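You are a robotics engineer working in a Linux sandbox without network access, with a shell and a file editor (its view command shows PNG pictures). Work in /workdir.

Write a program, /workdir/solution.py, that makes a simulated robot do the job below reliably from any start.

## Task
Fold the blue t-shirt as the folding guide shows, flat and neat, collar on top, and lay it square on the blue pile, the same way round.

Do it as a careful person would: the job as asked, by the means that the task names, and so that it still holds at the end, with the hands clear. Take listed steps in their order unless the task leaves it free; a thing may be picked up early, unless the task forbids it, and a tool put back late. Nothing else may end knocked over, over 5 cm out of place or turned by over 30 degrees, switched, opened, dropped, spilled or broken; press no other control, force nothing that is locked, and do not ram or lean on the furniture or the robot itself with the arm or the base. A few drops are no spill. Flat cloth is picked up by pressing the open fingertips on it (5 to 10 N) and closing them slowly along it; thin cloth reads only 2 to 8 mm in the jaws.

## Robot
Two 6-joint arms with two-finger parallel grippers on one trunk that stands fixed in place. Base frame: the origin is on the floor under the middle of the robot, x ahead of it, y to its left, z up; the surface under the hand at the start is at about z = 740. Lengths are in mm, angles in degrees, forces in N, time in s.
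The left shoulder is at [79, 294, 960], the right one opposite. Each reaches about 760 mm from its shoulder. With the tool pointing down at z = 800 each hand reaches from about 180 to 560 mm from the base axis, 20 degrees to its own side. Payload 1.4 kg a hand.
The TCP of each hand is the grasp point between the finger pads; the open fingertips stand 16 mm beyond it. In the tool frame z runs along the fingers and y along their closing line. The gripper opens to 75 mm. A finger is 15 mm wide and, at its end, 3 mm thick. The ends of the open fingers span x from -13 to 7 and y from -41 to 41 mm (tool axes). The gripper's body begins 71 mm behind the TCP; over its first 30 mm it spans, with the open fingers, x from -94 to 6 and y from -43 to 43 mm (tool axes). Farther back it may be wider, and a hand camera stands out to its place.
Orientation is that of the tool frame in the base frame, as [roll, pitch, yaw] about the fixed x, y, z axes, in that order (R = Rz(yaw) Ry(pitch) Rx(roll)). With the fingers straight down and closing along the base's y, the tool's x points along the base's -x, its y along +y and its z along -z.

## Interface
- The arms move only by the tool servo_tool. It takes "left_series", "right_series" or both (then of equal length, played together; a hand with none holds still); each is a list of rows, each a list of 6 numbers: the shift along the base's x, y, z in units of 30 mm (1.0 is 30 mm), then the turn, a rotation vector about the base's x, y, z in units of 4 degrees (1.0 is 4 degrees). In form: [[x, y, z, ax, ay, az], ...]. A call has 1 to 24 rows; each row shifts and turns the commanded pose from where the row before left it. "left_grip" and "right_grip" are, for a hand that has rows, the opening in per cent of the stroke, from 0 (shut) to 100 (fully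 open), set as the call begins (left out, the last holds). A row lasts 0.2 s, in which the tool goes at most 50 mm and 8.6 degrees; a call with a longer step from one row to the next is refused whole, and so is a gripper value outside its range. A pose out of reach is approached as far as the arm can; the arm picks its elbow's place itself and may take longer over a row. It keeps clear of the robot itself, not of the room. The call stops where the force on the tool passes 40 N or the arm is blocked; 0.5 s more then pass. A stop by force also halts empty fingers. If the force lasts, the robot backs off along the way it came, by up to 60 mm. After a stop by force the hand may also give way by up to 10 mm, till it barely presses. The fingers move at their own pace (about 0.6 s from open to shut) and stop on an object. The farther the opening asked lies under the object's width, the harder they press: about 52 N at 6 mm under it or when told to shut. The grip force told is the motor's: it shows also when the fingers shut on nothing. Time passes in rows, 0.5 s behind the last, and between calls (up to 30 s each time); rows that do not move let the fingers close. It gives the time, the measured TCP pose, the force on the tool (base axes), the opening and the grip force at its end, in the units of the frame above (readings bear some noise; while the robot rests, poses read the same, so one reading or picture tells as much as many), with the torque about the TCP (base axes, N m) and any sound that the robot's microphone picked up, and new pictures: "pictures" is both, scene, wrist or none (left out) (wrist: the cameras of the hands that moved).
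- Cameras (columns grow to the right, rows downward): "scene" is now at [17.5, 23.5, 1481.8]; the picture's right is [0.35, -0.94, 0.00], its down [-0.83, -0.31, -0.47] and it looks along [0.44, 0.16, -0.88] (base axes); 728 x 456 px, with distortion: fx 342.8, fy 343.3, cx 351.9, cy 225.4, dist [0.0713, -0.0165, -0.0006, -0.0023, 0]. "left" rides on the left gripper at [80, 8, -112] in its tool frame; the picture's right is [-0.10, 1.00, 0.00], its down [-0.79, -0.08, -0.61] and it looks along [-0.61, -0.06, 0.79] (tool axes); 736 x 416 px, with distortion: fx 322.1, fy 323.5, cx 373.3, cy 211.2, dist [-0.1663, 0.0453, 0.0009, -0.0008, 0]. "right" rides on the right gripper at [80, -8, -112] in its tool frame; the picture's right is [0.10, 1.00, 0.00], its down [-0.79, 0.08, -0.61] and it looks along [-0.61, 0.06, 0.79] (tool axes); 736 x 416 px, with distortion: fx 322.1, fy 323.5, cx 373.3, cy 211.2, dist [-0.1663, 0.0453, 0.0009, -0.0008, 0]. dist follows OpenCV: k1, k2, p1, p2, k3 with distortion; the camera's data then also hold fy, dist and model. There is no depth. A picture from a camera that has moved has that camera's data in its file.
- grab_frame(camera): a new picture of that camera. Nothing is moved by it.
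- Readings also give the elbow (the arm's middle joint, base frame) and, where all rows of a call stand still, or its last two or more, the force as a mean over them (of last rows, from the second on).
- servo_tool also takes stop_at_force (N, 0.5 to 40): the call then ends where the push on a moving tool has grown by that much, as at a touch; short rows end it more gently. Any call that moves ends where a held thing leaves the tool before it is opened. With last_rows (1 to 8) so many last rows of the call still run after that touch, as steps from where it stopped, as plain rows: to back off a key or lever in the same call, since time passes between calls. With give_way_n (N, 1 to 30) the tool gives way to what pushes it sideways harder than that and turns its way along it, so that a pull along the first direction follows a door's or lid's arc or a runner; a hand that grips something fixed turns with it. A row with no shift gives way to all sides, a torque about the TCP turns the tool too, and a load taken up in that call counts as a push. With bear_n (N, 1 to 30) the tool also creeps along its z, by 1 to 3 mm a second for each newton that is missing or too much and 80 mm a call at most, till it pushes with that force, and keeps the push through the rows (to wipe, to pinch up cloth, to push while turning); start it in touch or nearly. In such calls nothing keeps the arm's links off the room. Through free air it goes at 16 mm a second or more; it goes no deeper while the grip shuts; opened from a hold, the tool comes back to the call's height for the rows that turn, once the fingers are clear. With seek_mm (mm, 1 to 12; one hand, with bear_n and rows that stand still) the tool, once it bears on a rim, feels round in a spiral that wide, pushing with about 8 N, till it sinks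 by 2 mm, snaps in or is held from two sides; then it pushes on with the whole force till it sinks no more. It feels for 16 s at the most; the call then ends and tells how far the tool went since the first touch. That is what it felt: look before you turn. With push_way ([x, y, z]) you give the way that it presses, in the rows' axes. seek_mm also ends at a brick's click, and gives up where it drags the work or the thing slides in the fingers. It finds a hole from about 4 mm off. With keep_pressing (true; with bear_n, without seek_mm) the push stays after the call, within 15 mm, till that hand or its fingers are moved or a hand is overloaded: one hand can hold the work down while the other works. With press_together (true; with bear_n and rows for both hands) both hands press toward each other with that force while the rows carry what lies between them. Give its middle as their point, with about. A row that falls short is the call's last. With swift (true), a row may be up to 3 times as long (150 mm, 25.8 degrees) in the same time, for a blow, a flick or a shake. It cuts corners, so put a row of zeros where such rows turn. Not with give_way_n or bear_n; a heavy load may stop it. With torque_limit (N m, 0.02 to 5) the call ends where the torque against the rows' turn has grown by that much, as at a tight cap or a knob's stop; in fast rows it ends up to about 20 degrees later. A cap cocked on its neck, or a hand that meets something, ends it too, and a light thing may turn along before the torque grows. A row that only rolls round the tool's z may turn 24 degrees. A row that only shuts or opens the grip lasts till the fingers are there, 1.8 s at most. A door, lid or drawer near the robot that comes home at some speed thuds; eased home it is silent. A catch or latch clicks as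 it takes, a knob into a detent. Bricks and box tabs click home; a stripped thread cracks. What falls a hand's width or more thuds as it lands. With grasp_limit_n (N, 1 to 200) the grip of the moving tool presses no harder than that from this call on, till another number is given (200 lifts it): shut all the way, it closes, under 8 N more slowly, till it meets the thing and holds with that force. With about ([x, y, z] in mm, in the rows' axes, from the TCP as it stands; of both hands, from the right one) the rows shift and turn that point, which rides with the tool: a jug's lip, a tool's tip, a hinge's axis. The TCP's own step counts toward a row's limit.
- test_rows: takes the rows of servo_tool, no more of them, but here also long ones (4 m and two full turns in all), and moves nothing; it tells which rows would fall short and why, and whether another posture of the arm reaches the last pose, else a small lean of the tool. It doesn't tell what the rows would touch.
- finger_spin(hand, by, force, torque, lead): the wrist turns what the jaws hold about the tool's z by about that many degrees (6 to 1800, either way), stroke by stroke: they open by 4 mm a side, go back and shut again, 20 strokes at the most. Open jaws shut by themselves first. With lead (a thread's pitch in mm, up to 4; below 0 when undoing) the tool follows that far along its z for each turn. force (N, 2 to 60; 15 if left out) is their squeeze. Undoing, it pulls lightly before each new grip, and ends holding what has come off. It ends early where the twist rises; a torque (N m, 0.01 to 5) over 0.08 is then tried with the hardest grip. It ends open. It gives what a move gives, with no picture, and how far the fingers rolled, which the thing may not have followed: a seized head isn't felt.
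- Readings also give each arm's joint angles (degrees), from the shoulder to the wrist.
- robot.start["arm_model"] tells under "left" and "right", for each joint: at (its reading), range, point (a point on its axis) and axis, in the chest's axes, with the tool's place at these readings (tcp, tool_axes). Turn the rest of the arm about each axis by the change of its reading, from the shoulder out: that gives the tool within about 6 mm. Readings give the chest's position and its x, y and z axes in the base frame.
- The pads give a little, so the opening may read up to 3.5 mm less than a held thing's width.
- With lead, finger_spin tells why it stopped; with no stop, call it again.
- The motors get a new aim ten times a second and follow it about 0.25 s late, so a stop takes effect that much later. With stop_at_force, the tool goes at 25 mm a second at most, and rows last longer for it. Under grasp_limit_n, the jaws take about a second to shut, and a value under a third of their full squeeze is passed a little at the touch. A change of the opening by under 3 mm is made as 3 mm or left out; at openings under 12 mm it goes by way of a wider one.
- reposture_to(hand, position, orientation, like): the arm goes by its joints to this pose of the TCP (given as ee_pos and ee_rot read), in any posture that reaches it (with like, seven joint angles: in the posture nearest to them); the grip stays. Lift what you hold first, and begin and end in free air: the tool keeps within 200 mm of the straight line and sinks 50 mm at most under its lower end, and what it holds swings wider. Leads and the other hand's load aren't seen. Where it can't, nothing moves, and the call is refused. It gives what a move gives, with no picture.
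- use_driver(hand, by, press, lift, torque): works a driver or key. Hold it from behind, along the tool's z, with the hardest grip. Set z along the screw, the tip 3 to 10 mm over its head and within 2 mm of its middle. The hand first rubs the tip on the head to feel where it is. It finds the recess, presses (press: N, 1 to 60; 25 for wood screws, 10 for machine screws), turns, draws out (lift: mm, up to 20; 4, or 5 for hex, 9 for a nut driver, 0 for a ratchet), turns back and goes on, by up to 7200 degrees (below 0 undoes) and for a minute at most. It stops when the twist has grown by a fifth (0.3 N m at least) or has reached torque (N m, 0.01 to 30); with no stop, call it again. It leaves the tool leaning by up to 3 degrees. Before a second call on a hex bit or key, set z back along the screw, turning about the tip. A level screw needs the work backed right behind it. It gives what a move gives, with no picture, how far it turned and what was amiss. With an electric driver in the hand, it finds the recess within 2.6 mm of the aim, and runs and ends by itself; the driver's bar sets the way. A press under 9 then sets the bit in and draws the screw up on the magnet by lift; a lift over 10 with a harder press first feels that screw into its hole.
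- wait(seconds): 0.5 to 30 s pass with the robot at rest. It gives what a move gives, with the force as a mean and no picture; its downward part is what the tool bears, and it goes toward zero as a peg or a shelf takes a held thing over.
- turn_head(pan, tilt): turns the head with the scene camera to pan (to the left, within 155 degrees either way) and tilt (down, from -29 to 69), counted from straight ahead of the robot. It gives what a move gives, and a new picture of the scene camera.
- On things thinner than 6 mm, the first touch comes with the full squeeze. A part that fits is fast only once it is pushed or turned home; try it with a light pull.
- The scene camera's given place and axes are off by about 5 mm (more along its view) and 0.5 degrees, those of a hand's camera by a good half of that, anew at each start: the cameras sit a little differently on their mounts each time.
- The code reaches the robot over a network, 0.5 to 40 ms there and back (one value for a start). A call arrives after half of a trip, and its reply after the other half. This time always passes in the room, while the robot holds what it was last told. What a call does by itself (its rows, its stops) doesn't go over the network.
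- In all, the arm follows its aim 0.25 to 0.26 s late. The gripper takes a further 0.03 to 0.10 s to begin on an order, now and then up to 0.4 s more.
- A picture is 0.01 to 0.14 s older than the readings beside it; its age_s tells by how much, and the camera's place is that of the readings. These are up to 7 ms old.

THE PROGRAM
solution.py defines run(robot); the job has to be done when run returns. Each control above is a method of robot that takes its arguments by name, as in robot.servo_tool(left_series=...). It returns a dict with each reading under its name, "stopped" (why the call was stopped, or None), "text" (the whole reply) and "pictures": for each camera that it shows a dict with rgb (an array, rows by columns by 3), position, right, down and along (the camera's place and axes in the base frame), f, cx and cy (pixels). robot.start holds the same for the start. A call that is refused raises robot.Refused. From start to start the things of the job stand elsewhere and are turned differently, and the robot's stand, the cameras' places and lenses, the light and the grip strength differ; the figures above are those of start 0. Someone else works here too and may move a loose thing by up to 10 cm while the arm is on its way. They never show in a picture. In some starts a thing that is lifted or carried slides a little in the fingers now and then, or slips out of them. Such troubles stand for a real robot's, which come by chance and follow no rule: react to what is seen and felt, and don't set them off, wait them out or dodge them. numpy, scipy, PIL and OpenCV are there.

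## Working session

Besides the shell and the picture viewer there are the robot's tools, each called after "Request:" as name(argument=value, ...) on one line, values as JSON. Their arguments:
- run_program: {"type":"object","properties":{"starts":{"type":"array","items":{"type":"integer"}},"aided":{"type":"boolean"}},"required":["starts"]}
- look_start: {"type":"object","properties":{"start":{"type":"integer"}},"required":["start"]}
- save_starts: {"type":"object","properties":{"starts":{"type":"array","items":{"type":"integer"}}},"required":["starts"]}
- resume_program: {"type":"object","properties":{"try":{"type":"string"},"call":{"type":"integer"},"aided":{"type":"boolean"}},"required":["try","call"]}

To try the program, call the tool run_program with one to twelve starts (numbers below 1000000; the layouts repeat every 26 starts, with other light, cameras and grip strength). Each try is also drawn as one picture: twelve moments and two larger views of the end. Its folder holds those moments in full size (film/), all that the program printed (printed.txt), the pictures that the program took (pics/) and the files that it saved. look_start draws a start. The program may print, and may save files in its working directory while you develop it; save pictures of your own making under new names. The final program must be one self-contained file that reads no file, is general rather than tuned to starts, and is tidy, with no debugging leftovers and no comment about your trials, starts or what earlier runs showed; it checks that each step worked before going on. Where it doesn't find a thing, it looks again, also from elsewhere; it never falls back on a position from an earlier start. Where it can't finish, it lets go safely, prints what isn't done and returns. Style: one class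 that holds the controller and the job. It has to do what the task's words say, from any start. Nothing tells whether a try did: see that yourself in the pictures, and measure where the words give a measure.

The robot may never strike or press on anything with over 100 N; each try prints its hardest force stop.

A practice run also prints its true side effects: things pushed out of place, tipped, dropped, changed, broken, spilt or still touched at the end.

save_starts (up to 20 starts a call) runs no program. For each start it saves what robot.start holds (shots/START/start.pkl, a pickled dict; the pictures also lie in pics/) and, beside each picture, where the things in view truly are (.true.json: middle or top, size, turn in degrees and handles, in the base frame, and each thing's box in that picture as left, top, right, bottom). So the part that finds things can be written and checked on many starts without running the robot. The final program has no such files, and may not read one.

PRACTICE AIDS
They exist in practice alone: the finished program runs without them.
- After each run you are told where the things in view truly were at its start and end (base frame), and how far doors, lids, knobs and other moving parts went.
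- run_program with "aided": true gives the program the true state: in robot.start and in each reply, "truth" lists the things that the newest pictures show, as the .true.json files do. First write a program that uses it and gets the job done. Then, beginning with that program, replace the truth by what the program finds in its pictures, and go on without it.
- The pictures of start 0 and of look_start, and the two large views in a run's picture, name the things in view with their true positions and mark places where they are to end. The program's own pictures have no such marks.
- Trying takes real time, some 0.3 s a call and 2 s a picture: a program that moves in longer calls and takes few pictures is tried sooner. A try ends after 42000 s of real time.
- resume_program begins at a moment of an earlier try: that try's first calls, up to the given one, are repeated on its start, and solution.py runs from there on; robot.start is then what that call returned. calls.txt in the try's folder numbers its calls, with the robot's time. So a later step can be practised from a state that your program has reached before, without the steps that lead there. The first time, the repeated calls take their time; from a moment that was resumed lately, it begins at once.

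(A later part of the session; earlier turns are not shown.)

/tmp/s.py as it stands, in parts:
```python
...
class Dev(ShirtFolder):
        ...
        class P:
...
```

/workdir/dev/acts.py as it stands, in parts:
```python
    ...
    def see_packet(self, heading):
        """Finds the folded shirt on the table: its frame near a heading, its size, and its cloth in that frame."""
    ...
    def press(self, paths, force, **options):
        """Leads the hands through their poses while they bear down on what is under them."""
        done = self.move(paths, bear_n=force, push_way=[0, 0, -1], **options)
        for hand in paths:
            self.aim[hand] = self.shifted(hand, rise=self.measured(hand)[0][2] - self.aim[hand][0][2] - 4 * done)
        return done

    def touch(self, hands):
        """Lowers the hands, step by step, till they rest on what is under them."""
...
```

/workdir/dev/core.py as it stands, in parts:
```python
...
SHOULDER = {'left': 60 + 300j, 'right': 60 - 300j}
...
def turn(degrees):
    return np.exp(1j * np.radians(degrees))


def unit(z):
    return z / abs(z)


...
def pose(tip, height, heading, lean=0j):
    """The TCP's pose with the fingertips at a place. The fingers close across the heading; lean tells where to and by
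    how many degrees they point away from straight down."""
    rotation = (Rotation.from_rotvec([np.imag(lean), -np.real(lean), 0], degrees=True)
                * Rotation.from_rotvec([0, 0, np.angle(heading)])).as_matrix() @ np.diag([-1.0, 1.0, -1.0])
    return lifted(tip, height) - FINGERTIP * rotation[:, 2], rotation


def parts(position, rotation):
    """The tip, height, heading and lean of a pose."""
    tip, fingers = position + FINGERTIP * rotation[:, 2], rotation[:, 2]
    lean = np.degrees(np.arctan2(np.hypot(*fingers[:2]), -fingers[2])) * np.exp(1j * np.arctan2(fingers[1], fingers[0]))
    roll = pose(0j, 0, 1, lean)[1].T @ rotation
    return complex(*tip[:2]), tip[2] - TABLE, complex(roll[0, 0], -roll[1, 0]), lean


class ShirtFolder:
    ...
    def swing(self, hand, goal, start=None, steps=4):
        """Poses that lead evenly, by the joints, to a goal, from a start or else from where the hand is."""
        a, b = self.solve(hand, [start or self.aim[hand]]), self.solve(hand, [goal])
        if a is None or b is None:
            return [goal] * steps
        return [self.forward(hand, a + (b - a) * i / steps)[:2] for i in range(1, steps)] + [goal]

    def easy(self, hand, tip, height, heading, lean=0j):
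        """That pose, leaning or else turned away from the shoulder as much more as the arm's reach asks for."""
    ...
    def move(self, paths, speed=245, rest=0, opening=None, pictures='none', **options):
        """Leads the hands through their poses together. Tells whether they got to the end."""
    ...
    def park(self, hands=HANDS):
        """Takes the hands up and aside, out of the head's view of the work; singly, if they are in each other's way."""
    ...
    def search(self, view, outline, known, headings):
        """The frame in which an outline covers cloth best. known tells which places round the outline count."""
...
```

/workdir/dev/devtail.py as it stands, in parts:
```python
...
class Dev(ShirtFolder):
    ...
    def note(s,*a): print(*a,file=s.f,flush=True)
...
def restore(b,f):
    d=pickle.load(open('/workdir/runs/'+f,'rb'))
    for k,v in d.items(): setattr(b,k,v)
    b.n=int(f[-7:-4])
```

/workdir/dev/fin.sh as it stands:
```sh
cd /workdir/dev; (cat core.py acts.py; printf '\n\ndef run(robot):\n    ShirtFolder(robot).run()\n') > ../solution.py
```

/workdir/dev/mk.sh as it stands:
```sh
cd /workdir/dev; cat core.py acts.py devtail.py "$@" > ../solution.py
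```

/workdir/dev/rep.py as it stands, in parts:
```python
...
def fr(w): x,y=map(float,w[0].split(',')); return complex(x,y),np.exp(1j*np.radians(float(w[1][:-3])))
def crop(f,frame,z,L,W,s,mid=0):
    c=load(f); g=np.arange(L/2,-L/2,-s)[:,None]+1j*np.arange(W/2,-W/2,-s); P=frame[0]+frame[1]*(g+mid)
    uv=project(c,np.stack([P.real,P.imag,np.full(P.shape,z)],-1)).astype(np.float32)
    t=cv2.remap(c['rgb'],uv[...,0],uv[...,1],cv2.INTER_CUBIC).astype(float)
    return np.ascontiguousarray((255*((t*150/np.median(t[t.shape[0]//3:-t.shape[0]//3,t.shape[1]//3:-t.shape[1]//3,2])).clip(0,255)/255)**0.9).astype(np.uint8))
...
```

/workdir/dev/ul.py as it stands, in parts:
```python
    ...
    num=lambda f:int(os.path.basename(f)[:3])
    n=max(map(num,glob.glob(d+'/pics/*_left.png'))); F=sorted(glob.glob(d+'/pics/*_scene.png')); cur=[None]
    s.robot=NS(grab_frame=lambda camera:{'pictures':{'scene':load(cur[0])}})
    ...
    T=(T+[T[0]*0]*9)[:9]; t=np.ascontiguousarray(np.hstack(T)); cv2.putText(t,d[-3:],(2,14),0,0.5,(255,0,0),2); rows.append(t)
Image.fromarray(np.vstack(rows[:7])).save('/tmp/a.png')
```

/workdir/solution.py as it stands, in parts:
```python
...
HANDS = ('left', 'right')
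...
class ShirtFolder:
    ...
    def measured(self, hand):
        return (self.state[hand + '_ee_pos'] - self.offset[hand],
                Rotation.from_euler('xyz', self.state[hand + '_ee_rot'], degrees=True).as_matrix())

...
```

```bash
cd /workdir/dev && cat > tu.py <<'EOF'
"""tu.py dirs: how much the first turn deforms the packet"""
import sys,ast,re,numpy as np
A=[]
for d in sys.argv[1:]:
    try: T=open(d+'/log.txt').read()
    except OSError: continue
    if 'STAGE turn_round' not in T or 'turn_round.press' not in T: continue
    a,b=T.split('STAGE turn_round'); b=b.split('STAGE')[0]
    def pts(l):
        t=ast.literal_eval(l.split(' look ')[1].split(' PILE')[0]); return np.array([complex(*c[:2]) for c in t['own_corners']+[t['neck'],t['centre']]])
    try: P=pts([l for l in a.split('\n') if ' look ' in l][-1]); Q=pts([l for l in b.split('\n') if ' look ' in l][-1])
    except Exception: continue
    P-=P.mean(); Q-=Q.mean(); r=(Q*P.conj()).sum(); r/=abs(r); res=Q/r-P
    L=b.split('\n'); i=[i for i,l in enumerate(L) if 'turn_round.press' in l][0]
    g=lambda l:(ast.literal_eval(re.search(r'F (\[.*?\])',l).group(1))[2],float((re.search(r'cop (-?\d+)',l) or [0,'nan'])[1]))
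    pk=[l for l in a.split('\n') if l.startswith('packet')][-1].split(); p=complex(*map(float,pk[1].split(',')))
    q=[l for l in L if l.startswith('packet')]
    A.append((np.sqrt(np.mean(abs(res)**2)),abs(p-60-300j),*g(L[i-1]),*g(L[i]),float(q[0].split()[2][:-3])%360,len(q),d[-12:]))
A.sort()
for a in A: print('%4.1f r %3d  F0 %4.1f cop %4.0f  F1 %4.1f cop %4.0f  to %3d n %d %s'%a)
M=np.array([a[:-1] for a in A]); M=np.nan_to_num(M); M=np.c_[M,abs(M[:,3]),abs(M[:,5])]
print(np.corrcoef(M.T)[0].round(2), 'mean %.1f'%M[:,0].mean())
EOF
python3 tu.py ../runs/07[0-6]_* ../runs/080_*
```

```text
 0.7 r 446  F0  6.5 cop   14  F1  6.2 cop    0  to 184 n 1 072_start842
 0.8 r 524  F0  5.7 cop   15  F1  7.2 cop   17  to 156 n 2 071_start808
 0.9 r 452  F0  7.1 cop  -27  F1  6.7 cop   27  to 157 n 2 076_start870
 0.9 r 435  F0  5.1 cop  -15  F1  6.1 cop   25  to 181 n 1 071_start798
 0.9 r 436  F0  7.3 cop   20  F1  5.2 cop   21  to 188 n 2 075_start865
 1.1 r 454  F0  5.6 cop   18  F1  6.7 cop    8  to 184 n 1 072_start816
 1.1 r 467  F0  5.6 cop   -4  F1  5.7 cop    9  to 153 n 2 076_start866
 1.1 r 466  F0  5.6 cop    7  F1  6.2 cop   21  to 182 n 1 080_start905
 1.2 r 450  F0  5.9 cop   12  F1  6.6 cop   17  to 185 n 1 075_start790
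 1.2 r 534  F0  8.3 cop   -6  F1  7.1 cop   25  to 158 n 2 072_start841
 1.3 r 504  F0  6.6 cop   -2  F1  7.7 cop    4  to 161 n 1 076_start838
 1.3 r 418  F0  6.0 cop    5  F1  5.9 cop   18  to 180 n 1 080_start902
 1.3 r 511  F0  6.0 cop   19  F1  7.9 cop  -38  to 152 n 2 075_start871
 1.4 r 406  F0  5.6 cop  -25  F1  6.9 cop   14  to 184 n 1 080_start898
 1.4 r 511  F0  5.1 cop   39  F1 10.7 cop  -29  to 151 n 2 076_start871
 1.4 r 463  F0  6.0 cop    4  F1  9.0 cop    2  to 174 n 1 072_start829
 1.4 r 489  F0  5.8 cop  -20  F1  6.7 cop   17  to 170 n 1 071_start802
 1.5 r 429  F0  8.5 cop   24  F1  6.0 cop    2  to 179 n 1 076_start859
 1.5 r 492  F0  6.2 cop  -27  F1  6.9 cop    7  to 160 n 1 075_start828
 1.6 r 507  F0  5.5 cop   22  F1  8.6 cop   12  to 163 n 1 080_start890
 1.6 r 514  F0  5.2 cop    4  F1  7.1 cop   -1  to 154 n 2 075_start789
 1.6 r 453  F0  7.3 cop    6  F1  6.0 cop   31  to 182 n 2 075_start791
 1.7 r 463  F0  5.9 cop  -18  F1  5.5 cop   28  to 166 n 1 080_start892
 1.7 r 399  F0  6.1 cop  -25  F1  6.2 cop   18  to 186 n 2 076_start794
 1.7 r 435  F0  5.8 cop  -19  F1  5.8 cop   26  to 166 n 2 076_start796
 1.8 r 434  F0  5.8 cop    8  F1  7.0 cop   -4  to 180 n 1 070_start781
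 1.8 r 542  F0  6.2 cop    9  F1  7.8 cop    6  to 147 n 2 080_start903
 1.8 r 439  F0  8.1 cop   15  F1  6.9 cop  -10  to 177 n 1 074_start781
 1.9 r 448  F0  6.7 cop    2  F1  6.8 cop  -14  to 171 n 1 080_start907
 2.0 r 511  F0  5.4 cop   20  F1  8.5 cop  -10  to 155 n 2 072_start819
 2.0 r 398  F0  6.4 cop  -13  F1  6.8 cop  -19  to 170 n 1 074_start861
 2.0 r 506  F0  7.8 cop    9  F1  4.9 cop   19  to 158 n 2 072_start834
 2.0 r 472  F0  5.2 cop   15  F1  6.5 cop  -11  to 181 n 1 071_start795
 2.1 r 401  F0  6.8 cop   12  F1  4.5 cop   23  to 179 n 1 072_start835
 2.1 r 502  F0  5.9 cop   16  F1  7.7 cop   -7  to 160 n 1 072_start838
 2.2 r 504  F0  5.4 cop    5  F1  4.3 cop   40  to 158 n 2 076_start834
 2.2 r 540  F0  5.6 cop   12  F1  7.9 cop   -2  to 147 n 2 072_start799
 2.3 r 406  F0  7.4 cop  -20  F1  7.0 cop   27  to 187 n 2 075_start794
 2.3 r 512  F0  6.3 cop  -27  F1  7.1 cop   11  to 157 n 2 080_start886
 2.3 r 470  F0  7.2 cop   26  F1  5.9 cop   37  to 176 n 1 074_start791
 2.3 r 452  F0  9.2 cop    3  F1  6.9 cop    7  to 183 n 1 076_start790
 2.4 r 434  F0  8.6 cop   -1  F1  5.3 cop   15  to 184 n 1 070_start787
 2.4 r 404  F0  5.5 cop  -30  F1  6.1 cop   19  to 185 n 2 074_start794
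 2.5 r 508  F0  6.5 cop   10  F1  9.4 cop    9  to 155 n 2 070_start786
 2.6 r 490  F0  7.7 cop  -16  F1  7.5 cop    5  to 160 n 1 076_start828
 2.6 r 521  F0  5.2 cop   29  F1  5.4 cop   28  to 153 n 2 070_start789
 2.6 r 440  F0  6.2 cop  -20  F1  7.5 cop   17  to 166 n 1 075_start796
 2.7 r 423  F0  5.4 cop   25  F1  7.5 cop  -12  to 165 n 1 072_start832
 2.8 r 456  F0  7.2 cop   11  F1  8.7 cop  -34  to 171 n 1 080_start888
 3.0 r 466  F0  6.2 cop  -24  F1  7.3 cop   24  to 173 n 1 075_start866
 3.0 r 401  F0  6.4 cop   -3  F1  6.2 cop  -19  to 163 n 1 070_start783
 3.1 r 489  F0  6.5 cop  -31  F1  9.8 cop   -6  to 166 n 1 072_start828
 3.1 r 499  F0  5.7 cop  -29  F1  7.7 cop   23  to 150 n 2 072_start830
 3.2 r 520  F0  9.2 cop    7  F1  6.7 cop   20  to 156 n 2 070_start782
 3.3 r 507  F0  5.9 cop   21  F1  7.7 cop   23  to 156 n 2 071_start812
 3.3 r 455  F0  6.1 cop   -7  F1  5.9 cop   27  to 178 n 2 070_start791
 3.3 r 469  F0  6.7 cop   17  F1  7.8 cop  -31  to 172 n 1 071_start805
 3.5 r 452  F0  6.7 cop   16  F1  9.4 cop  -34  to 157 n 2 070_start784
 3.5 r 446  F0  5.5 cop  -24  F1  6.9 cop   27  to 179 n 1 075_start870
 3.6 r 492  F0  6.1 cop   31  F1  8.9 cop  -17  to 167 n 1 071_start793
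 3.7 r 521  F0  5.7 cop  -14  F1  8.8 cop   -4  to 151 n 2 070_start785
 3.7 r 457  F0  6.6 cop   21  F1  8.9 cop  -33  to 152 n 3 076_start862
 3.7 r 469  F0  7.5 cop   20  F1  8.8 cop  -30  to 165 n 1 074_start805
 3.7 r 447  F0  5.5 cop  -18  F1  6.4 cop   20  to 167 n 2 071_start796
 3.7 r 424  F0  6.5 cop   20  F1  7.5 cop  -11  to 172 n 1 074_start859
 3.8 r 402  F0  6.1 cop  -10  F1  6.1 cop   17  to 185 n 2 071_start794
 3.9 r 468  F0  5.5 cop  -18  F1  5.6 cop   27  to 167 n 2 074_start866
 4.1 r 492  F0  5.7 cop  -26  F1  8.8 cop   -9  to 161 n 1 080_start906
 4.2 r 411  F0  7.1 cop   30  F1  7.4 cop  -10  to 163 n 1 071_start797
 4.2 r 464  F0  9.3 cop  -40  F1  7.2 cop   19  to 170 n 1 070_start788
 4.5 r 439  F0  6.1 cop  -15  F1  6.4 cop   29  to 165 n 1 080_start900
 4.8 r 492  F0  6.0 cop  -10  F1  9.5 cop  -18  to 156 n 2 074_start828
 5.3 r 510  F0  7.9 cop   14  F1  5.1 cop    7  to 141 n 2 070_start790
 5.4 r 452  F0  6.8 cop   13  F1  9.3 cop  -35  to 163 n 1 071_start758
 6.7 r 424  F0  5.9 cop   20  F1 12.2 cop  -27  to 170 n 1 074_start858
 7.0 r 456  F0  5.3 cop   25  F1  9.4 cop  -38  to 162 n 1 074_start862
 7.2 r 446  F0  7.8 cop   24  F1  8.2 cop  -36  to 161 n 1 075_start758
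 8.0 r 417  F0  6.0 cop   20  F1  9.6 cop  -20  to 165 n 1 074_start780
 8.7 r 418  F0  6.6 cop   22  F1  8.7 cop  -28  to 164 n 1 080_start884
10.6 r 425  F0  6.3 cop    8  F1  7.8 cop  -16  to 178 n 1 070_start780
11.5 r 449  F0  6.9 cop   25  F1  8.6 cop  -33  to 144 n 2 076_start758
11.5 r 454  F0  5.7 cop   22  F1  9.7 cop  -30  to 161 n 1 075_start862
14.2 r 457  F0  5.1 cop   36  F1  9.4 cop  -26  to 149 n 2 074_start758
[ 1.   -0.18 -0.03  0.28  0.46 -0.5  -0.27 -0.04  0.27  0.32] mean 3.2
```

```bash
cd /workdir/dev && grep -l restore e*.py p*.py | tail -3; cat p5.py; for r in 076_start758 075_start862 080_start884; do grep "STAGE turn_round" ../runs/$r/log.txt; done
```

```text
e22.py
e25.py
def run(robot):
    b=Dev(robot); b.probes=[(),((20,0),),(),((0,10),),((-20,0),),((0,-10),)][b.start%6]; b.run(); b.note('UPPERMOST',np.round(b.uppermost[0]),round(np.angle(b.uppermost[1],deg=True)))
    if b.pile_height>PILE_HEIGHT: inspect(b)
STAGE turn_round call 107 real 1553
STAGE turn_round call 92 real 1526
STAGE turn_round call 94 real 1129
```

```bash
cd /workdir/dev && cat > e30.py <<'EOF'
ST={758:'076_start758/state_107.pkl',862:'075_start862/state_092.pkl',884:'080_start884/state_094.pkl'}
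def spin(self,force=6,tilt=0j,split=1,centre=0j,sense=1,ease=1):
    goal = 332 + 125j, turn(172)
    middle, heading = self.packet.frame
    angle = (np.angle(goal[1] / heading, deg=True) + 120) % 360 - 120
    shift, arm = goal[0] - middle, middle - SHOULDER['left']
    shift += unit(shift) * min(14, 0.3 * abs(shift))
    middle=middle+centre*heading; shift+=centre*(goal[1]-heading)
    pitch, windup = [np.interp(abs(arm), [465, 500, 570], values) for values in ([0, 15, 32], [105, 55, 35])]
    angle = min(1.07 * angle + np.copysign(13, angle), windup + 108 + np.angle((arm + shift) / arm, deg=True))
    first = unit(arm) * turn(-min(angle / 2, windup))
    def stage(height, share, back=0):
        way = first * turn(angle * share - back)
        return pose(middle + shift * share**ease, height, way, pitch * max(0, 1 - 2 * share) * way+tilt*unit(arm))
    above = self.swing('left', self.easy('left', middle, 80, first, pitch * first))
    if self.move({'left': above + [stage(20, 0)]}, opening=75) and self.touch(['left']):
        S=np.arange(1, 13) / 12
        for part in np.split(S,split):
            level = parts(*self.aim['left'])[1]
            self.press({'left': [stage(level, share) for share in part] + [stage(level, 1, 13)]*int(part[-1]==1)}, force,pictures='both' if split>1 else 'none')
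    self.park(['left'])
    self.see_packet(goal[1])
def run(robot):
    b=Dev(robot); restore(b,ST[b.start]); b.see_packet(b.packet.frame[1]); b.note('STAGE turn_round'); b.note('ARGS',ARGS); spin(b,**ARGS)
EOF
echo "ARGS=dict(split=6)" > a30.py; sh mk.sh e30.py a30.py
```

```text
(no output)
```

Request:
resume_program(try="075_start862", call=92, aided=true)

```text
start 862: the program ran to its end; ended at 144 s after 18 calls; force stops 0; side effects: none; picture: runs/084_start862/film.png
truly, at the start (base frame, mm): blue t-shirt middle [510.0, 69.0, 742.0], its own corners (two of the hem, then the upper outer ends) [[289.0, -112.0, 742.0], [268.0, 220.0, 742.0], [608.0, 328.0, 743.0], [639.0, -176.0, 743.0]], the middle of its top edge [712.0, 81.0, 742.0], 100% lying open; folded blue t-shirt middle [449.0, -331.0, 792.0], turned -65.0 degrees; folded blue t-shirt middle [455.0, -340.0, 771.0], turned -64.0 degrees; folded blue t-shirt middle [458.0, -331.0, 750.0], turned -67.0 degrees
truly, at the end (base frame, mm): blue t-shirt middle [343.0, 130.0, 753.0], its own corners (two of the hem, then the upper outer ends) [[259.0, 178.0, 744.0], [227.0, 147.0, 744.0], [360.0, 143.0, 755.0], [308.0, 88.0, 762.0]], the middle of its top edge [244.0, 184.0, 742.0], 26% lying open; folded blue t-shirt middle [449.0, -331.0, 792.0], turned -65.0 degrees; folded blue t-shirt middle [455.0, -340.0, 771.0], turned -64.0 degrees; folded blue t-shirt middle [458.0, -331.0, 750.0], turned -67.0 degrees
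```

```bash
cd /workdir/dev; python3 tu.py ../runs/084_* | head -1; grep -v look ../runs/084_start862/log.txt | cut -c1-130; cat > /tmp/v.py <<'EOF'
import sys; sys.path.insert(0,'/workdir/dev')
from rep import *
d=sys.argv[1]+'/pics/'
W=sorted(glob.glob(d+'*_left.png'))[-6:]
T=[np.array(Image.open(f).convert('RGB').resize((500,283))) for f in W]
S=[crop(f.replace('left','scene'),(380+90j,1),750,380,380,1.52) for f in W]
Image.fromarray(np.vstack([np.hstack(T[:3]),np.hstack(T[3:]),np.hstack(S)])).save('/tmp/a.png')
EOF
python3 /tmp/v.py ../runs/084_start862
```

```text
pile 455,-336 26deg True
packet 435,43 -2deg (208+183j)
STAGE turn_round
ARGS {'split': 6}
94 spin l t 126.7 [435.5  43.3 777. ] off [-0.5 -0.5  1. ] F [-0.1, -0.7, 1.0] cop - w 74.7  
95 touch l t 127.4 [435.1  43.2 775.3] off [-0.9 -0.6  2.3] F [-0.4, -0.1, 0.5] cop - w 74.7  
96 touch l t 128.1 [435.8  43.2 771.6] off [-0.2 -0.6  1.6] F [-1.3, 0.4, 1.3] cop - w 74.7  
97 touch l t 128.8 [436.1  43.9 769.5] off [0.1 0.1 2.4] F [0.5, 0.0, 0.3] cop - w 74.7  
98 touch l t 129.6 [436.2  44.  767.6] off [0.2 0.2 3.5] F [0.4, 0.2, 1.9] cop - w 74.7  
99 touch l t 130.3 [435.7  44.2 765.1] off [-0.3  0.4  3.7] F [-2.1, 1.3, 2.3] cop - w 74.7  
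100 touch l t 131.0 [435.9  44.2 762.8] off [-0.1  0.4  4. ] F [0.2, -0.7, 2.7] cop - w 74.7  
101 touch l t 131.7 [436.2  44.5 761.4] off [0.2 0.7 5. ] F [0.9, -0.2, 4.6] cop 19 w 74.4  
102 touch l t 132.5 [436.4  43.8 760.5] off [0.4 0.  5.9] F [-3.3, 1.6, 6.9] cop 27 w 74.4  
103 spin.press l t 133.8 [422.   56.5 757.6] off [ 5.2 -2.3  3. ] F [-1.6, 0.5, 4.6] cop 18 w 74.4  
104 spin.press l t 135.2 [401.9  75.3 754.9] off [4.3 1.6 1.3] F [1.5, 0.0, 7.9] cop -22 w 74.4  
105 spin.press l t 136.5 [380.1  90.2 754.7] off [1.6 1.5 3.8] F [3.9, -0.6, 9.3] cop -38 w 74.4  
106 spin.press l t 137.9 [357.1  99.  756.6] off [-2.2 -4.7  5.9] F [3.1, -2.5, 10.6] cop -22 w 74.4  
107 spin.press l t 139.2 [337.7 106.2 759.2] off [ -2.4 -12.4   6.6] F [1.2, -2.6, 11.0] cop -22 w 74.7  
108 spin.press l t 141.0 [327.5 119.8 761.3] off [  6.5 -13.8   6.1] F [0.6, -0.6, 7.9] cop -23 w 74.7  
109 park l t 143.8 [261.2 467.3 948.6] off [ 1.2 -2.7 -1.4] F [-1.2, -0.9, -0.7] cop - w 74.7  
pile 455,-336 26deg True
packet 344,128 153deg (213+181j)Traceback (most recent call last):
  File "/workdir/dev/tu.py", line 21, in <module>
    M=np.array([a[:-1] for a in A]); M=np.nan_to_num(M); M=np.c_[M,abs(M[:,3]),abs(M[:,5])]
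                                                                       ~^^^^^
IndexError: too many indices for array: array is 1-dimensional, but 2 were indexed
```

View /tmp/a.png

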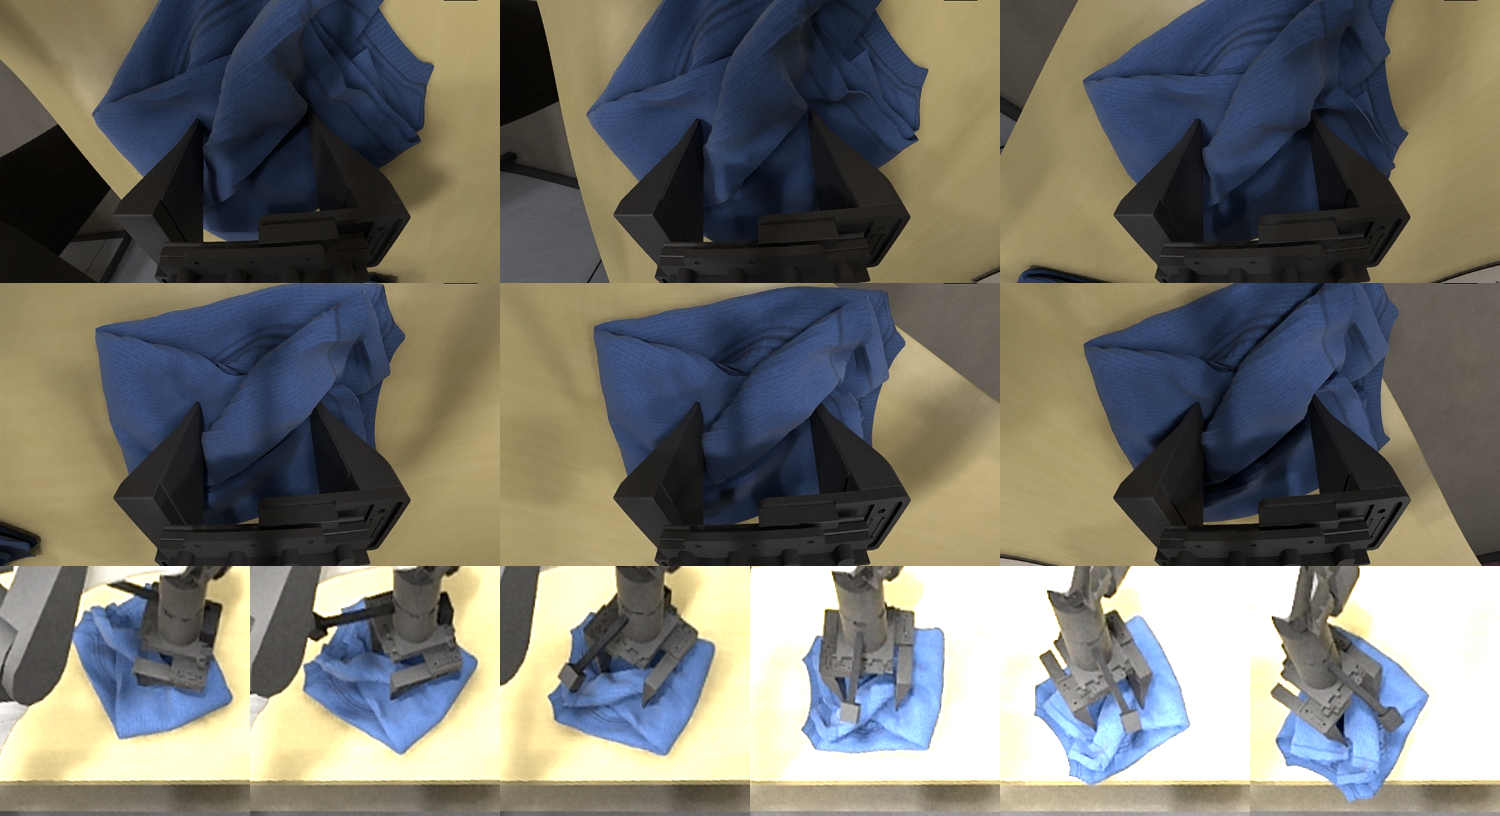

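```bash
cd /workdir/dev && sed -i "s/'turn_round.press' not in T/'.press' not in T/; s/if 'turn_round.press' in l/if '.press' in l/" tu.py; python3 tu.py ../runs/084_* 2>/dev/null| head -1; echo "ARGS=dict(split=6,tilt=4)" > a30.py; sh mk.sh e30.py a30.py
```

```text
 8.9 r 454  F0  6.9 cop   27  F1  4.6 cop   18  to 153 n 1 084_start862
```

Request:
resume_program(try="075_start862", call=92, aided=true)

```text
start 862: the program ran to its end; ended at 144 s after 18 calls; force stops 0; side effects: none; picture: runs/085_start862/film.png
truly, at the start (base frame, mm): blue t-shirt middle [510.0, 69.0, 742.0], its own corners (two of the hem, then the upper outer ends) [[289.0, -112.0, 742.0], [268.0, 220.0, 742.0], [608.0, 328.0, 743.0], [639.0, -176.0, 743.0]], the middle of its top edge [712.0, 81.0, 742.0], 100% lying open; folded blue t-shirt middle [449.0, -331.0, 792.0], turned -65.0 degrees; folded blue t-shirt middle [455.0, -340.0, 771.0], turned -64.0 degrees; folded blue t-shirt middle [458.0, -331.0, 750.0], turned -67.0 degrees
truly, at the end (base frame, mm): blue t-shirt middle [340.0, 131.0, 753.0], its own corners (two of the hem, then the upper outer ends) [[249.0, 163.0, 744.0], [223.0, 131.0, 742.0], [354.0, 146.0, 755.0], [315.0, 80.0, 758.0]], the middle of its top edge [233.0, 161.0, 742.0], 27% lying open; folded blue t-shirt middle [449.0, -331.0, 792.0], turned -65.0 degrees; folded blue t-shirt middle [455.0, -340.0, 771.0], turned -64.0 degrees; folded blue t-shirt middle [458.0, -331.0, 750.0], turned -67.0 degrees
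```

```bash
cd /workdir/dev; python3 tu.py ../runs/085_* 2>/dev/null| head -1; grep -v look ../runs/085_start862/log.txt | cut -c1-130 | tail -12; python3 /tmp/v.py ../runs/085_start862
```

```text
 6.3 r 454  F0  5.4 cop    5  F1  5.6 cop  -46  to 164 n 1 085_start862
100 touch l t 131.0 [434.6  44.5 762.9] off [-0.4  0.1  3.9] F [-1.3, 0.7, 3.3] cop - w 74.4  
101 touch l t 131.7 [434.6  44.7 762.2] off [-0.4  0.3  5.5] F [-0.9, 0.1, 4.4] cop -13 w 74.4  
102 touch l t 132.4 [434.7  44.6 761. ] off [-0.3  0.2  6.1] F [-2.5, 0.4, 5.4] cop 5 w 74.4  
103 spin.press l t 133.8 [421.   59.6 759.1] off [5.1 0.2 4.2] F [2.8, -1.6, 5.6] cop -46 w 74.4  
104 spin.press l t 135.1 [402.4  78.3 757.3] off [5.7 3.9 2.2] F [1.0, 1.4, 8.0] cop -30 w 74.4  
105 spin.press l t 136.5 [378.1  92.1 756.9] off [0.6 2.8 3.6] F [3.1, 0.2, 9.0] cop -40 w 74.4  
106 spin.press l t 137.8 [356.  101.5 757.2] off [-2.4 -2.8  4.3] F [1.5, -0.6, 9.3] cop -27 w 74.4  
107 spin.press l t 139.2 [338.1 108.3 759.3] off [ -1.1 -11.    6.1] F [1.9, -2.7, 8.0] cop -10 w 74.7  
108 spin.press l t 140.9 [326.9 120.1 760.8] off [  6.9 -14.1   5.5] F [0.2, 0.5, 8.9] cop -25 w 74.7  
109 park l t 143.7 [261.6 466.9 948.6] off [ 1.6 -3.1 -1.4] F [1.8, 1.5, 1.8] cop - w 74.7  
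pile 455,-336 26deg True
packet 340,127 164deg (214+183j)
```

View /tmp/a.png

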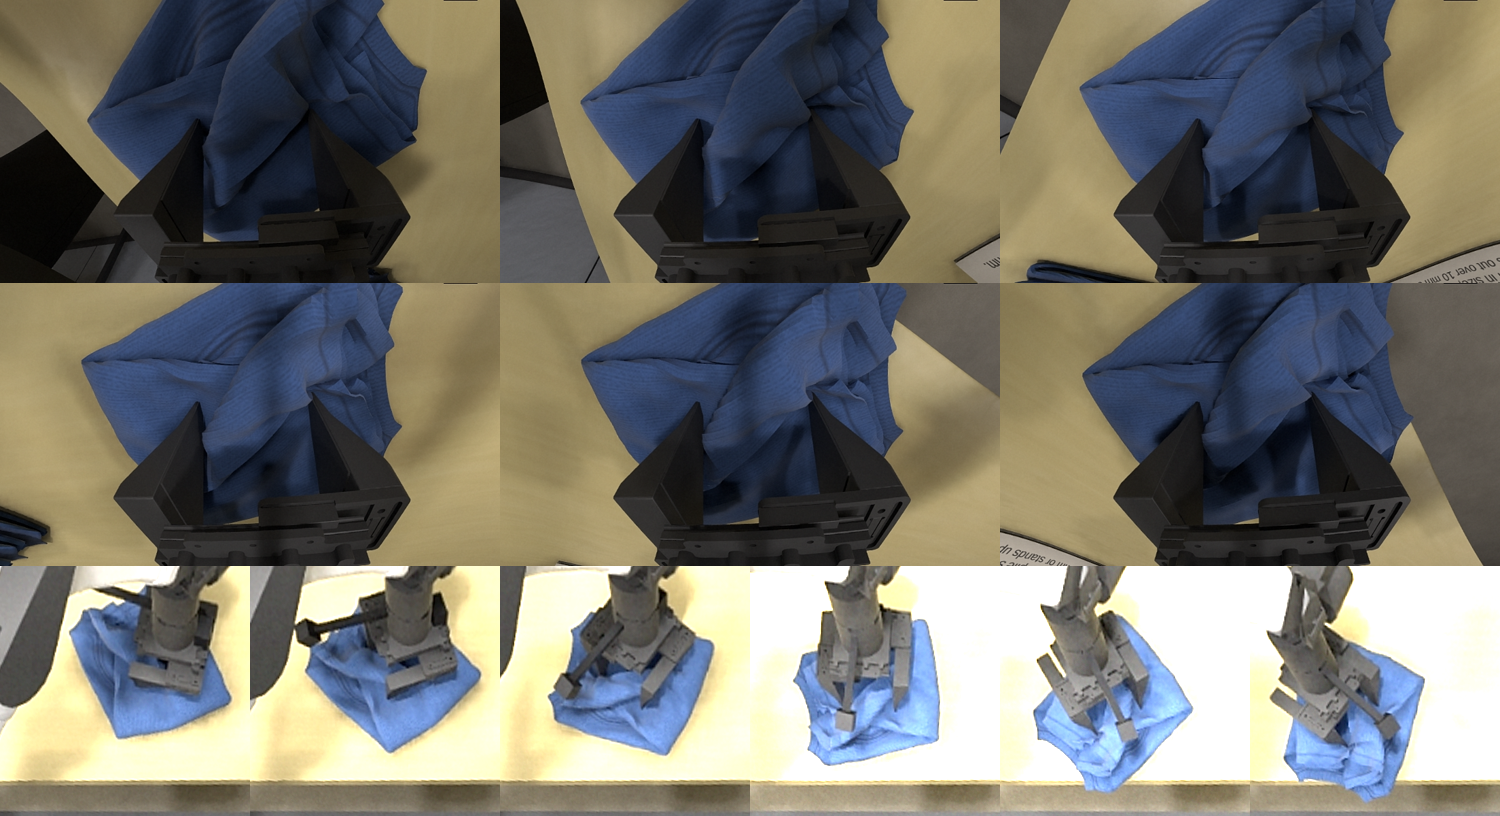

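```bash
cd /workdir/dev && cat > a30.py <<'EOF'
ARGS={86:dict(tilt=4),87:dict(tilt=4,force=3),88:dict(tilt=4,centre=25+0j),89:dict(tilt=4,ease=2.5),90:dict(tilt=4,force=10)}.get(int(os.path.basename(os.getcwd())[:3]) if os.path.basename(os.getcwd())[:3].isdigit() else 0,{})
EOF
sh mk.sh e30.py a30.py
```

```text
(no output)
```

Request:
resume_program(try="075_start862", call=92, aided=true)

```text
start 862: the program ran to its end; ended at 141 s after 13 calls; force stops 0; side effects: none; picture: runs/086_start862/film.png
truly, at the start (base frame, mm): blue t-shirt middle [510.0, 69.0, 742.0], its own corners (two of the hem, then the upper outer ends) [[289.0, -112.0, 742.0], [268.0, 220.0, 742.0], [608.0, 328.0, 743.0], [639.0, -176.0, 743.0]], the middle of its top edge [712.0, 81.0, 742.0], 100% lying open; folded blue t-shirt middle [449.0, -331.0, 792.0], turned -65.0 degrees; folded blue t-shirt middle [455.0, -340.0, 771.0], turned -64.0 degrees; folded blue t-shirt middle [458.0, -331.0, 750.0], turned -67.0 degrees
truly, at the end (base frame, mm): blue t-shirt middle [341.0, 133.0, 753.0], its own corners (two of the hem, then the upper outer ends) [[250.0, 162.0, 744.0], [223.0, 128.0, 743.0], [354.0, 149.0, 755.0], [318.0, 80.0, 758.0]], the middle of its top edge [232.0, 157.0, 742.0], 26% lying open; folded blue t-shirt middle [449.0, -331.0, 792.0], turned -65.0 degrees; folded blue t-shirt middle [455.0, -340.0, 771.0], turned -64.0 degrees; folded blue t-shirt middle [458.0, -331.0, 750.0], turned -67.0 degrees
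```

Request:
resume_program(try="075_start862", call=92, aided=true)

```text
start 862: the program ran to its end; ended at 141 s after 14 calls; force stops 0; side effects: none; picture: runs/087_start862/film.png
truly, at the start (base frame, mm): blue t-shirt middle [510.0, 69.0, 742.0], its own corners (two of the hem, then the upper outer ends) [[289.0, -112.0, 742.0], [268.0, 220.0, 742.0], [608.0, 328.0, 743.0], [639.0, -176.0, 743.0]], the middle of its top edge [712.0, 81.0, 742.0], 100% lying open; folded blue t-shirt middle [449.0, -331.0, 792.0], turned -65.0 degrees; folded blue t-shirt middle [455.0, -340.0, 771.0], turned -64.0 degrees; folded blue t-shirt middle [458.0, -331.0, 750.0], turned -67.0 degrees
truly, at the end (base frame, mm): blue t-shirt middle [339.0, 136.0, 753.0], its own corners (two of the hem, then the upper outer ends) [[248.0, 163.0, 744.0], [222.0, 129.0, 743.0], [352.0, 152.0, 755.0], [317.0, 84.0, 758.0]], the middle of its top edge [230.0, 160.0, 741.0], 27% lying open; folded blue t-shirt middle [449.0, -331.0, 792.0], turned -65.0 degrees; folded blue t-shirt middle [455.0, -340.0, 771.0], turned -64.0 degrees; folded blue t-shirt middle [458.0, -331.0, 750.0], turned -67.0 degrees
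```

Request:
resume_program(try="075_start862", call=92, aided=true)

```text
start 862: the program ran to its end; ended at 141 s after 13 calls; force stops 0; side effects: none; picture: runs/088_start862/film.png
truly, at the start (base frame, mm): blue t-shirt middle [510.0, 69.0, 742.0], its own corners (two of the hem, then the upper outer ends) [[289.0, -112.0, 742.0], [268.0, 220.0, 742.0], [608.0, 328.0, 743.0], [639.0, -176.0, 743.0]], the middle of its top edge [712.0, 81.0, 742.0], 100% lying open; folded blue t-shirt middle [449.0, -331.0, 792.0], turned -65.0 degrees; folded blue t-shirt middle [455.0, -340.0, 771.0], turned -64.0 degrees; folded blue t-shirt middle [458.0, -331.0, 750.0], turned -67.0 degrees
truly, at the end (base frame, mm): blue t-shirt middle [357.0, 119.0, 753.0], its own corners (two of the hem, then the upper outer ends) [[305.0, 200.0, 744.0], [259.0, 182.0, 746.0], [378.0, 123.0, 757.0], [306.0, 95.0, 755.0]], the middle of its top edge [290.0, 207.0, 742.0], 26% lying open; folded blue t-shirt middle [449.0, -331.0, 792.0], turned -65.0 degrees; folded blue t-shirt middle [455.0, -340.0, 771.0], turned -64.0 degrees; folded blue t-shirt middle [458.0, -331.0, 750.0], turned -67.0 degrees
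```

Request:
resume_program(try="075_start862", call=92, aided=true)

```text
start 862: the program ran to its end; ended at 141 s after 13 calls; force stops 0; side effects: none; picture: runs/089_start862/film.png
truly, at the start (base frame, mm): blue t-shirt middle [510.0, 69.0, 742.0], its own corners (two of the hem, then the upper outer ends) [[289.0, -112.0, 742.0], [268.0, 220.0, 742.0], [608.0, 328.0, 743.0], [639.0, -176.0, 743.0]], the middle of its top edge [712.0, 81.0, 742.0], 100% lying open; folded blue t-shirt middle [449.0, -331.0, 792.0], turned -65.0 degrees; folded blue t-shirt middle [455.0, -340.0, 771.0], turned -64.0 degrees; folded blue t-shirt middle [458.0, -331.0, 750.0], turned -67.0 degrees
truly, at the end (base frame, mm): blue t-shirt middle [347.0, 136.0, 753.0], its own corners (two of the hem, then the upper outer ends) [[256.0, 171.0, 744.0], [227.0, 138.0, 745.0], [364.0, 150.0, 755.0], [318.0, 88.0, 760.0]], the middle of its top edge [245.0, 178.0, 742.0], 26% lying open; folded blue t-shirt middle [449.0, -331.0, 792.0], turned -65.0 degrees; folded blue t-shirt middle [455.0, -340.0, 771.0], turned -64.0 degrees; folded blue t-shirt middle [458.0, -331.0, 750.0], turned -67.0 degrees
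```

```bash
cd /workdir/dev; grep ARGS ../runs/08[4-9]_*/log.txt; python3 tu.py ../runs/08[4-9]_* 2>/dev/null; cat > tv.py <<'EOF'
"""tv.py dirs: first and last packet of resumed turns"""
import sys; sys.path.insert(0,'/workdir/dev')
from rep import *
T=[]
for n,d in enumerate(sys.argv[1:]):
    P=[l.split()[1:3] for l in open(d+'/log.txt') if l.startswith('packet')]; F=sorted(glob.glob(d+'/pics/*scene.png'))
    for f,p in ([(F[0],P[0])] if n==0 else [])+[(F[-1],P[-1])]:
        t=np.ascontiguousarray(crop(f,fr(p),750,270,240,0.8)); cv2.putText(t,d[-12:],(2,14),0,0.5,(255,0,0),1); T.append(t)
T+=[T[0]*0]*(-len(T)%4)
Image.fromarray(np.vstack([np.hstack(T[i:i+4]) for i in range(0,len(T),4)])).save('/tmp/a.png')
EOF
python3 tv.py ../runs/08[4-9]_*
```

```text
../runs/084_start862/log.txt:ARGS {'split': 6}
../runs/085_start862/log.txt:ARGS {'split': 6, 'tilt': 4}
../runs/086_start862/log.txt:ARGS {'tilt': 4}
../runs/087_start862/log.txt:ARGS {'tilt': 4, 'force': 3}
../runs/088_start862/log.txt:ARGS {'tilt': 4, 'centre': (25+0j)}
../runs/089_start862/log.txt:ARGS {'tilt': 4, 'ease': 2.5}
 5.6 r 454  F0  5.7 cop   -9  F1  8.1 cop  -20  to 166 n 1 086_start862
 6.2 r 454  F0  6.7 cop    9  F1  6.9 cop  -18  to 168 n 1 087_start862
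 6.3 r 454  F0  5.4 cop    5  F1  5.6 cop  -46  to 164 n 1 085_start862
 8.2 r 454  F0  6.2 cop  -13  F1  8.8 cop  -33  to 216 n 1 088_start862
 8.9 r 454  F0  6.9 cop   27  F1  4.6 cop   18  to 153 n 1 084_start862
10.0 r 454  F0  5.4 cop   -9  F1  8.6 cop  -22  to 159 n 1 089_start862
[ 1.     nan  0.05  0.04  0.11  0.36 -0.01   nan  0.47 -0.19] mean 7.5
```

View /tmp/a.png

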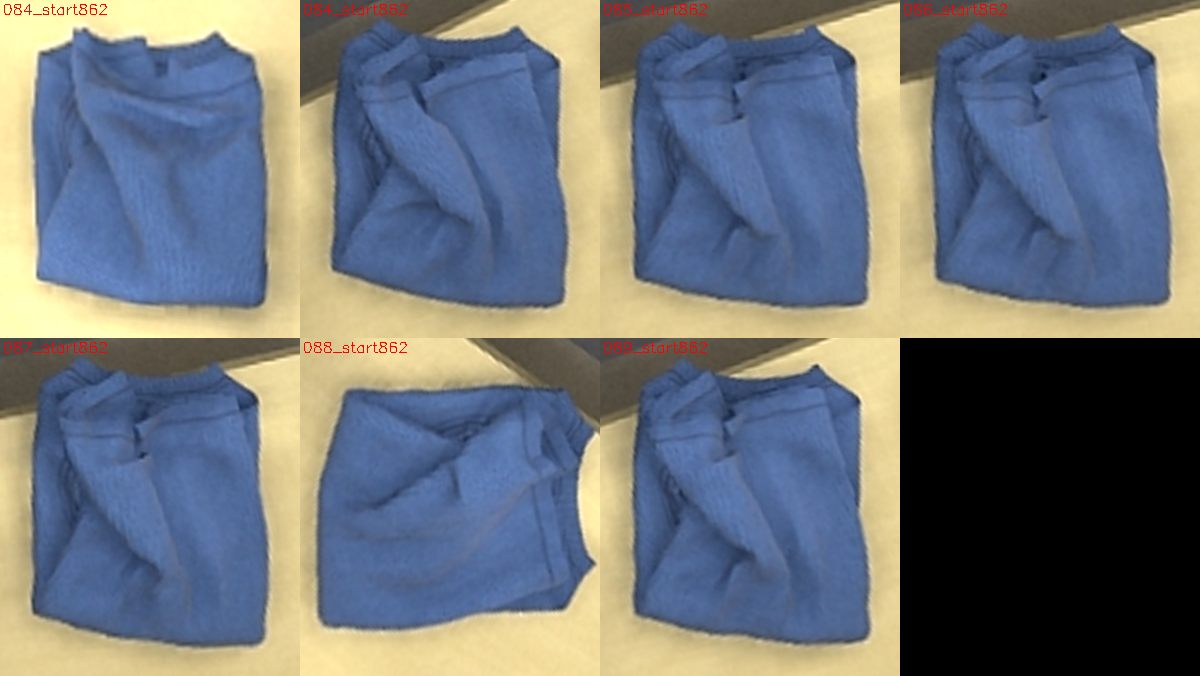

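```bash
cd /workdir/dev; ls ../runs | tail -3; grep -n grab ../runs/083_start914/calls.txt | cut -d: -f2 | tr '\n' ';'; echo; grep "STAGE turn_round" ../runs/080_start888/log.txt; ls ../runs/083_start914/pics/*scene.png | xargs -n1 basename | tr '\n' ' '
```

```text
087_start862
088_start862
089_start862
3 5.4 s grab_frame;18 23.4 s grab_frame;31 37.1 s grab_frame;38 45.7 s grab_frame;53 66.2 s grab_frame;63 80.3 s grab_frame;70 90.3 s grab_frame;86 108.0 s grab_frame;88 111.9 s grab_frame;92 122.9 s grab_frame;105 142.9 s grab_frame;117 158.8 s grab_frame;131 177.9 s grab_frame;132 178.1 s grab_frame;152 205.5 s grab_frame;157 215.2 s grab_frame;159 216.8 s grab_frame;161 218.5 s grab_frame;163 220.1 s grab_frame;165 221.4 s grab_frame;167 222.8 s grab_frame;169 224.2 s grab_frame;173 235.3 s grab_frame;174 235.9 s grab_frame;187 259.0 s grab_frame;
STAGE turn_round call 93 real 1136
000_scene.png 002_scene.png 003_scene.png 021_scene.png 036_scene.png 044_scene.png 062_scene.png 074_scene.png 082_scene.png 101_scene.png 103_scene.png 108_scene.png 123_scene.png 137_scene.png 153_scene.png 154_scene.png 176_scene.png 181_scene.png 183_scene.png 185_scene.png 187_scene.png 189_scene.png 191_scene.png 193_scene.png 197_scene.png 198_scene.png 212_scene.png 
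```

```bash
cd /workdir/dev && python3 - <<'EOF'
s=open('e30.py').read()
if '914' not in s:
    s=s.replace("ST={","ST={914:'080_start888/state_093.pkl',")
    s=s.replace("restore(b,ST[b.start]); ","restore(b,ST[b.start]); b.aim={h:b.measured(h) for h in HANDS}; ")
open('e30.py','w').write(s)
open('a30.py','w').write("ARGS={90:dict(),91:dict(tilt=4),92:dict(tilt=7)}.get(int(os.path.basename(os.getcwd())[:3]) if os.path.basename(os.getcwd())[:3].isdigit() else 0,{})\n")
EOF
sh mk.sh e30.py a30.py; tail -4 ../solution.py | cut -c1-200; ls ../runs | tail -1
```

```text
    self.see_packet(goal[1])
def run(robot):
    b=Dev(robot); restore(b,ST[b.start]); b.aim={h:b.measured(h) for h in HANDS}; b.see_packet(b.packet.frame[1]); b.note('STAGE turn_round'); b.note('ARGS',ARGS); spin(b,**ARGS)
ARGS={90:dict(),91:dict(tilt=4),92:dict(tilt=7)}.get(int(os.path.basename(os.getcwd())[:3]) if os.path.basename(os.getcwd())[:3].isdigit() else 0,{})
089_start862
```

Request:
resume_program(try="083_start914", call=92, aided=true)

```text
start 914: the program ran to its end; ended at 142 s after 13 calls; force stops 0; side effects: none; picture: runs/090_start914/film.png
truly, at the start (base frame, mm): blue t-shirt middle [510.0, 69.0, 742.0], its own corners (two of the hem, then the upper outer ends) [[289.0, -112.0, 742.0], [268.0, 220.0, 742.0], [608.0, 328.0, 743.0], [639.0, -176.0, 743.0]], the middle of its top edge [712.0, 81.0, 742.0], 100% lying open; folded blue t-shirt middle [449.0, -331.0, 792.0], turned -65.0 degrees; folded blue t-shirt middle [455.0, -340.0, 771.0], turned -64.0 degrees; folded blue t-shirt middle [458.0, -331.0, 750.0], turned -67.0 degrees
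truly, at the end (base frame, mm): blue t-shirt middle [337.0, 148.0, 753.0], its own corners (two of the hem, then the upper outer ends) [[243.0, 173.0, 743.0], [243.0, 150.0, 746.0], [349.0, 175.0, 756.0], [309.0, 116.0, 766.0]], the middle of its top edge [222.0, 181.0, 737.0], 26% lying open; folded blue t-shirt middle [449.0, -331.0, 792.0], turned -65.0 degrees; folded blue t-shirt middle [455.0, -340.0, 771.0], turned -64.0 degrees; folded blue t-shirt middle [458.0, -331.0, 750.0], turned -67.0 degrees
```

Request:
resume_program(try="083_start914", call=92, aided=true)

```text
start 914: the program ran to its end; ended at 143 s after 14 calls; force stops 0; side effects: none; picture: runs/091_start914/film.png
truly, at the start (base frame, mm): blue t-shirt middle [510.0, 69.0, 742.0], its own corners (two of the hem, then the upper outer ends) [[289.0, -112.0, 742.0], [268.0, 220.0, 742.0], [608.0, 328.0, 743.0], [639.0, -176.0, 743.0]], the middle of its top edge [712.0, 81.0, 742.0], 100% lying open; folded blue t-shirt middle [449.0, -331.0, 792.0], turned -65.0 degrees; folded blue t-shirt middle [455.0, -340.0, 771.0], turned -64.0 degrees; folded blue t-shirt middle [458.0, -331.0, 750.0], turned -67.0 degrees
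truly, at the end (base frame, mm): blue t-shirt middle [341.0, 154.0, 753.0], its own corners (two of the hem, then the upper outer ends) [[245.0, 182.0, 744.0], [244.0, 162.0, 749.0], [356.0, 181.0, 756.0], [312.0, 120.0, 764.0]], the middle of its top edge [229.0, 195.0, 741.0], 26% lying open; folded blue t-shirt middle [449.0, -331.0, 792.0], turned -65.0 degrees; folded blue t-shirt middle [455.0, -340.0, 771.0], turned -64.0 degrees; folded blue t-shirt middle [458.0, -331.0, 750.0], turned -67.0 degrees
```

Request:
resume_program(try="083_start914", call=92, aided=true)

```text
start 914: the program ran to its end; ended at 142 s after 13 calls; force stops 0; side effects: none; picture: runs/092_start914/film.png
truly, at the start (base frame, mm): blue t-shirt middle [510.0, 69.0, 742.0], its own corners (two of the hem, then the upper outer ends) [[289.0, -112.0, 742.0], [268.0, 220.0, 742.0], [608.0, 328.0, 743.0], [639.0, -176.0, 743.0]], the middle of its top edge [712.0, 81.0, 742.0], 100% lying open; folded blue t-shirt middle [449.0, -331.0, 792.0], turned -65.0 degrees; folded blue t-shirt middle [455.0, -340.0, 771.0], turned -64.0 degrees; folded blue t-shirt middle [458.0, -331.0, 750.0], turned -67.0 degrees
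truly, at the end (base frame, mm): blue t-shirt middle [340.0, 158.0, 753.0], its own corners (two of the hem, then the upper outer ends) [[245.0, 188.0, 744.0], [245.0, 172.0, 747.0], [356.0, 185.0, 756.0], [310.0, 123.0, 760.0]], the middle of its top edge [229.0, 199.0, 741.0], 26% lying open; folded blue t-shirt middle [449.0, -331.0, 792.0], turned -65.0 degrees; folded blue t-shirt middle [455.0, -340.0, 771.0], turned -64.0 degrees; folded blue t-shirt middle [458.0, -331.0, 750.0], turned -67.0 degrees
```

```bash
cd /workdir/dev && sh fin.sh; grep ARGS ../runs/09[0-2]_*/log.txt; python3 tu.py ../runs/09[0-2]_* 2>/dev/null; python3 tv.py ../runs/09[0-2]_*
```

```text
../runs/090_start914/log.txt:ARGS {}
../runs/091_start914/log.txt:ARGS {'tilt': 4}
../runs/092_start914/log.txt:ARGS {'tilt': 7}
 4.4 r 447  F0  5.5 cop   16  F1  9.4 cop  -21  to 165 n 1 090_start914
 5.6 r 447  F0  6.3 cop  -17  F1  4.2 cop   -3  to 162 n 1 092_start914
 5.9 r 447  F0  6.9 cop    7  F1  7.0 cop  -20  to 162 n 1 091_start914
[ 1.     nan  0.97 -0.55 -0.71  0.35 -0.98   nan -0.6  -0.35] mean 5.3
```

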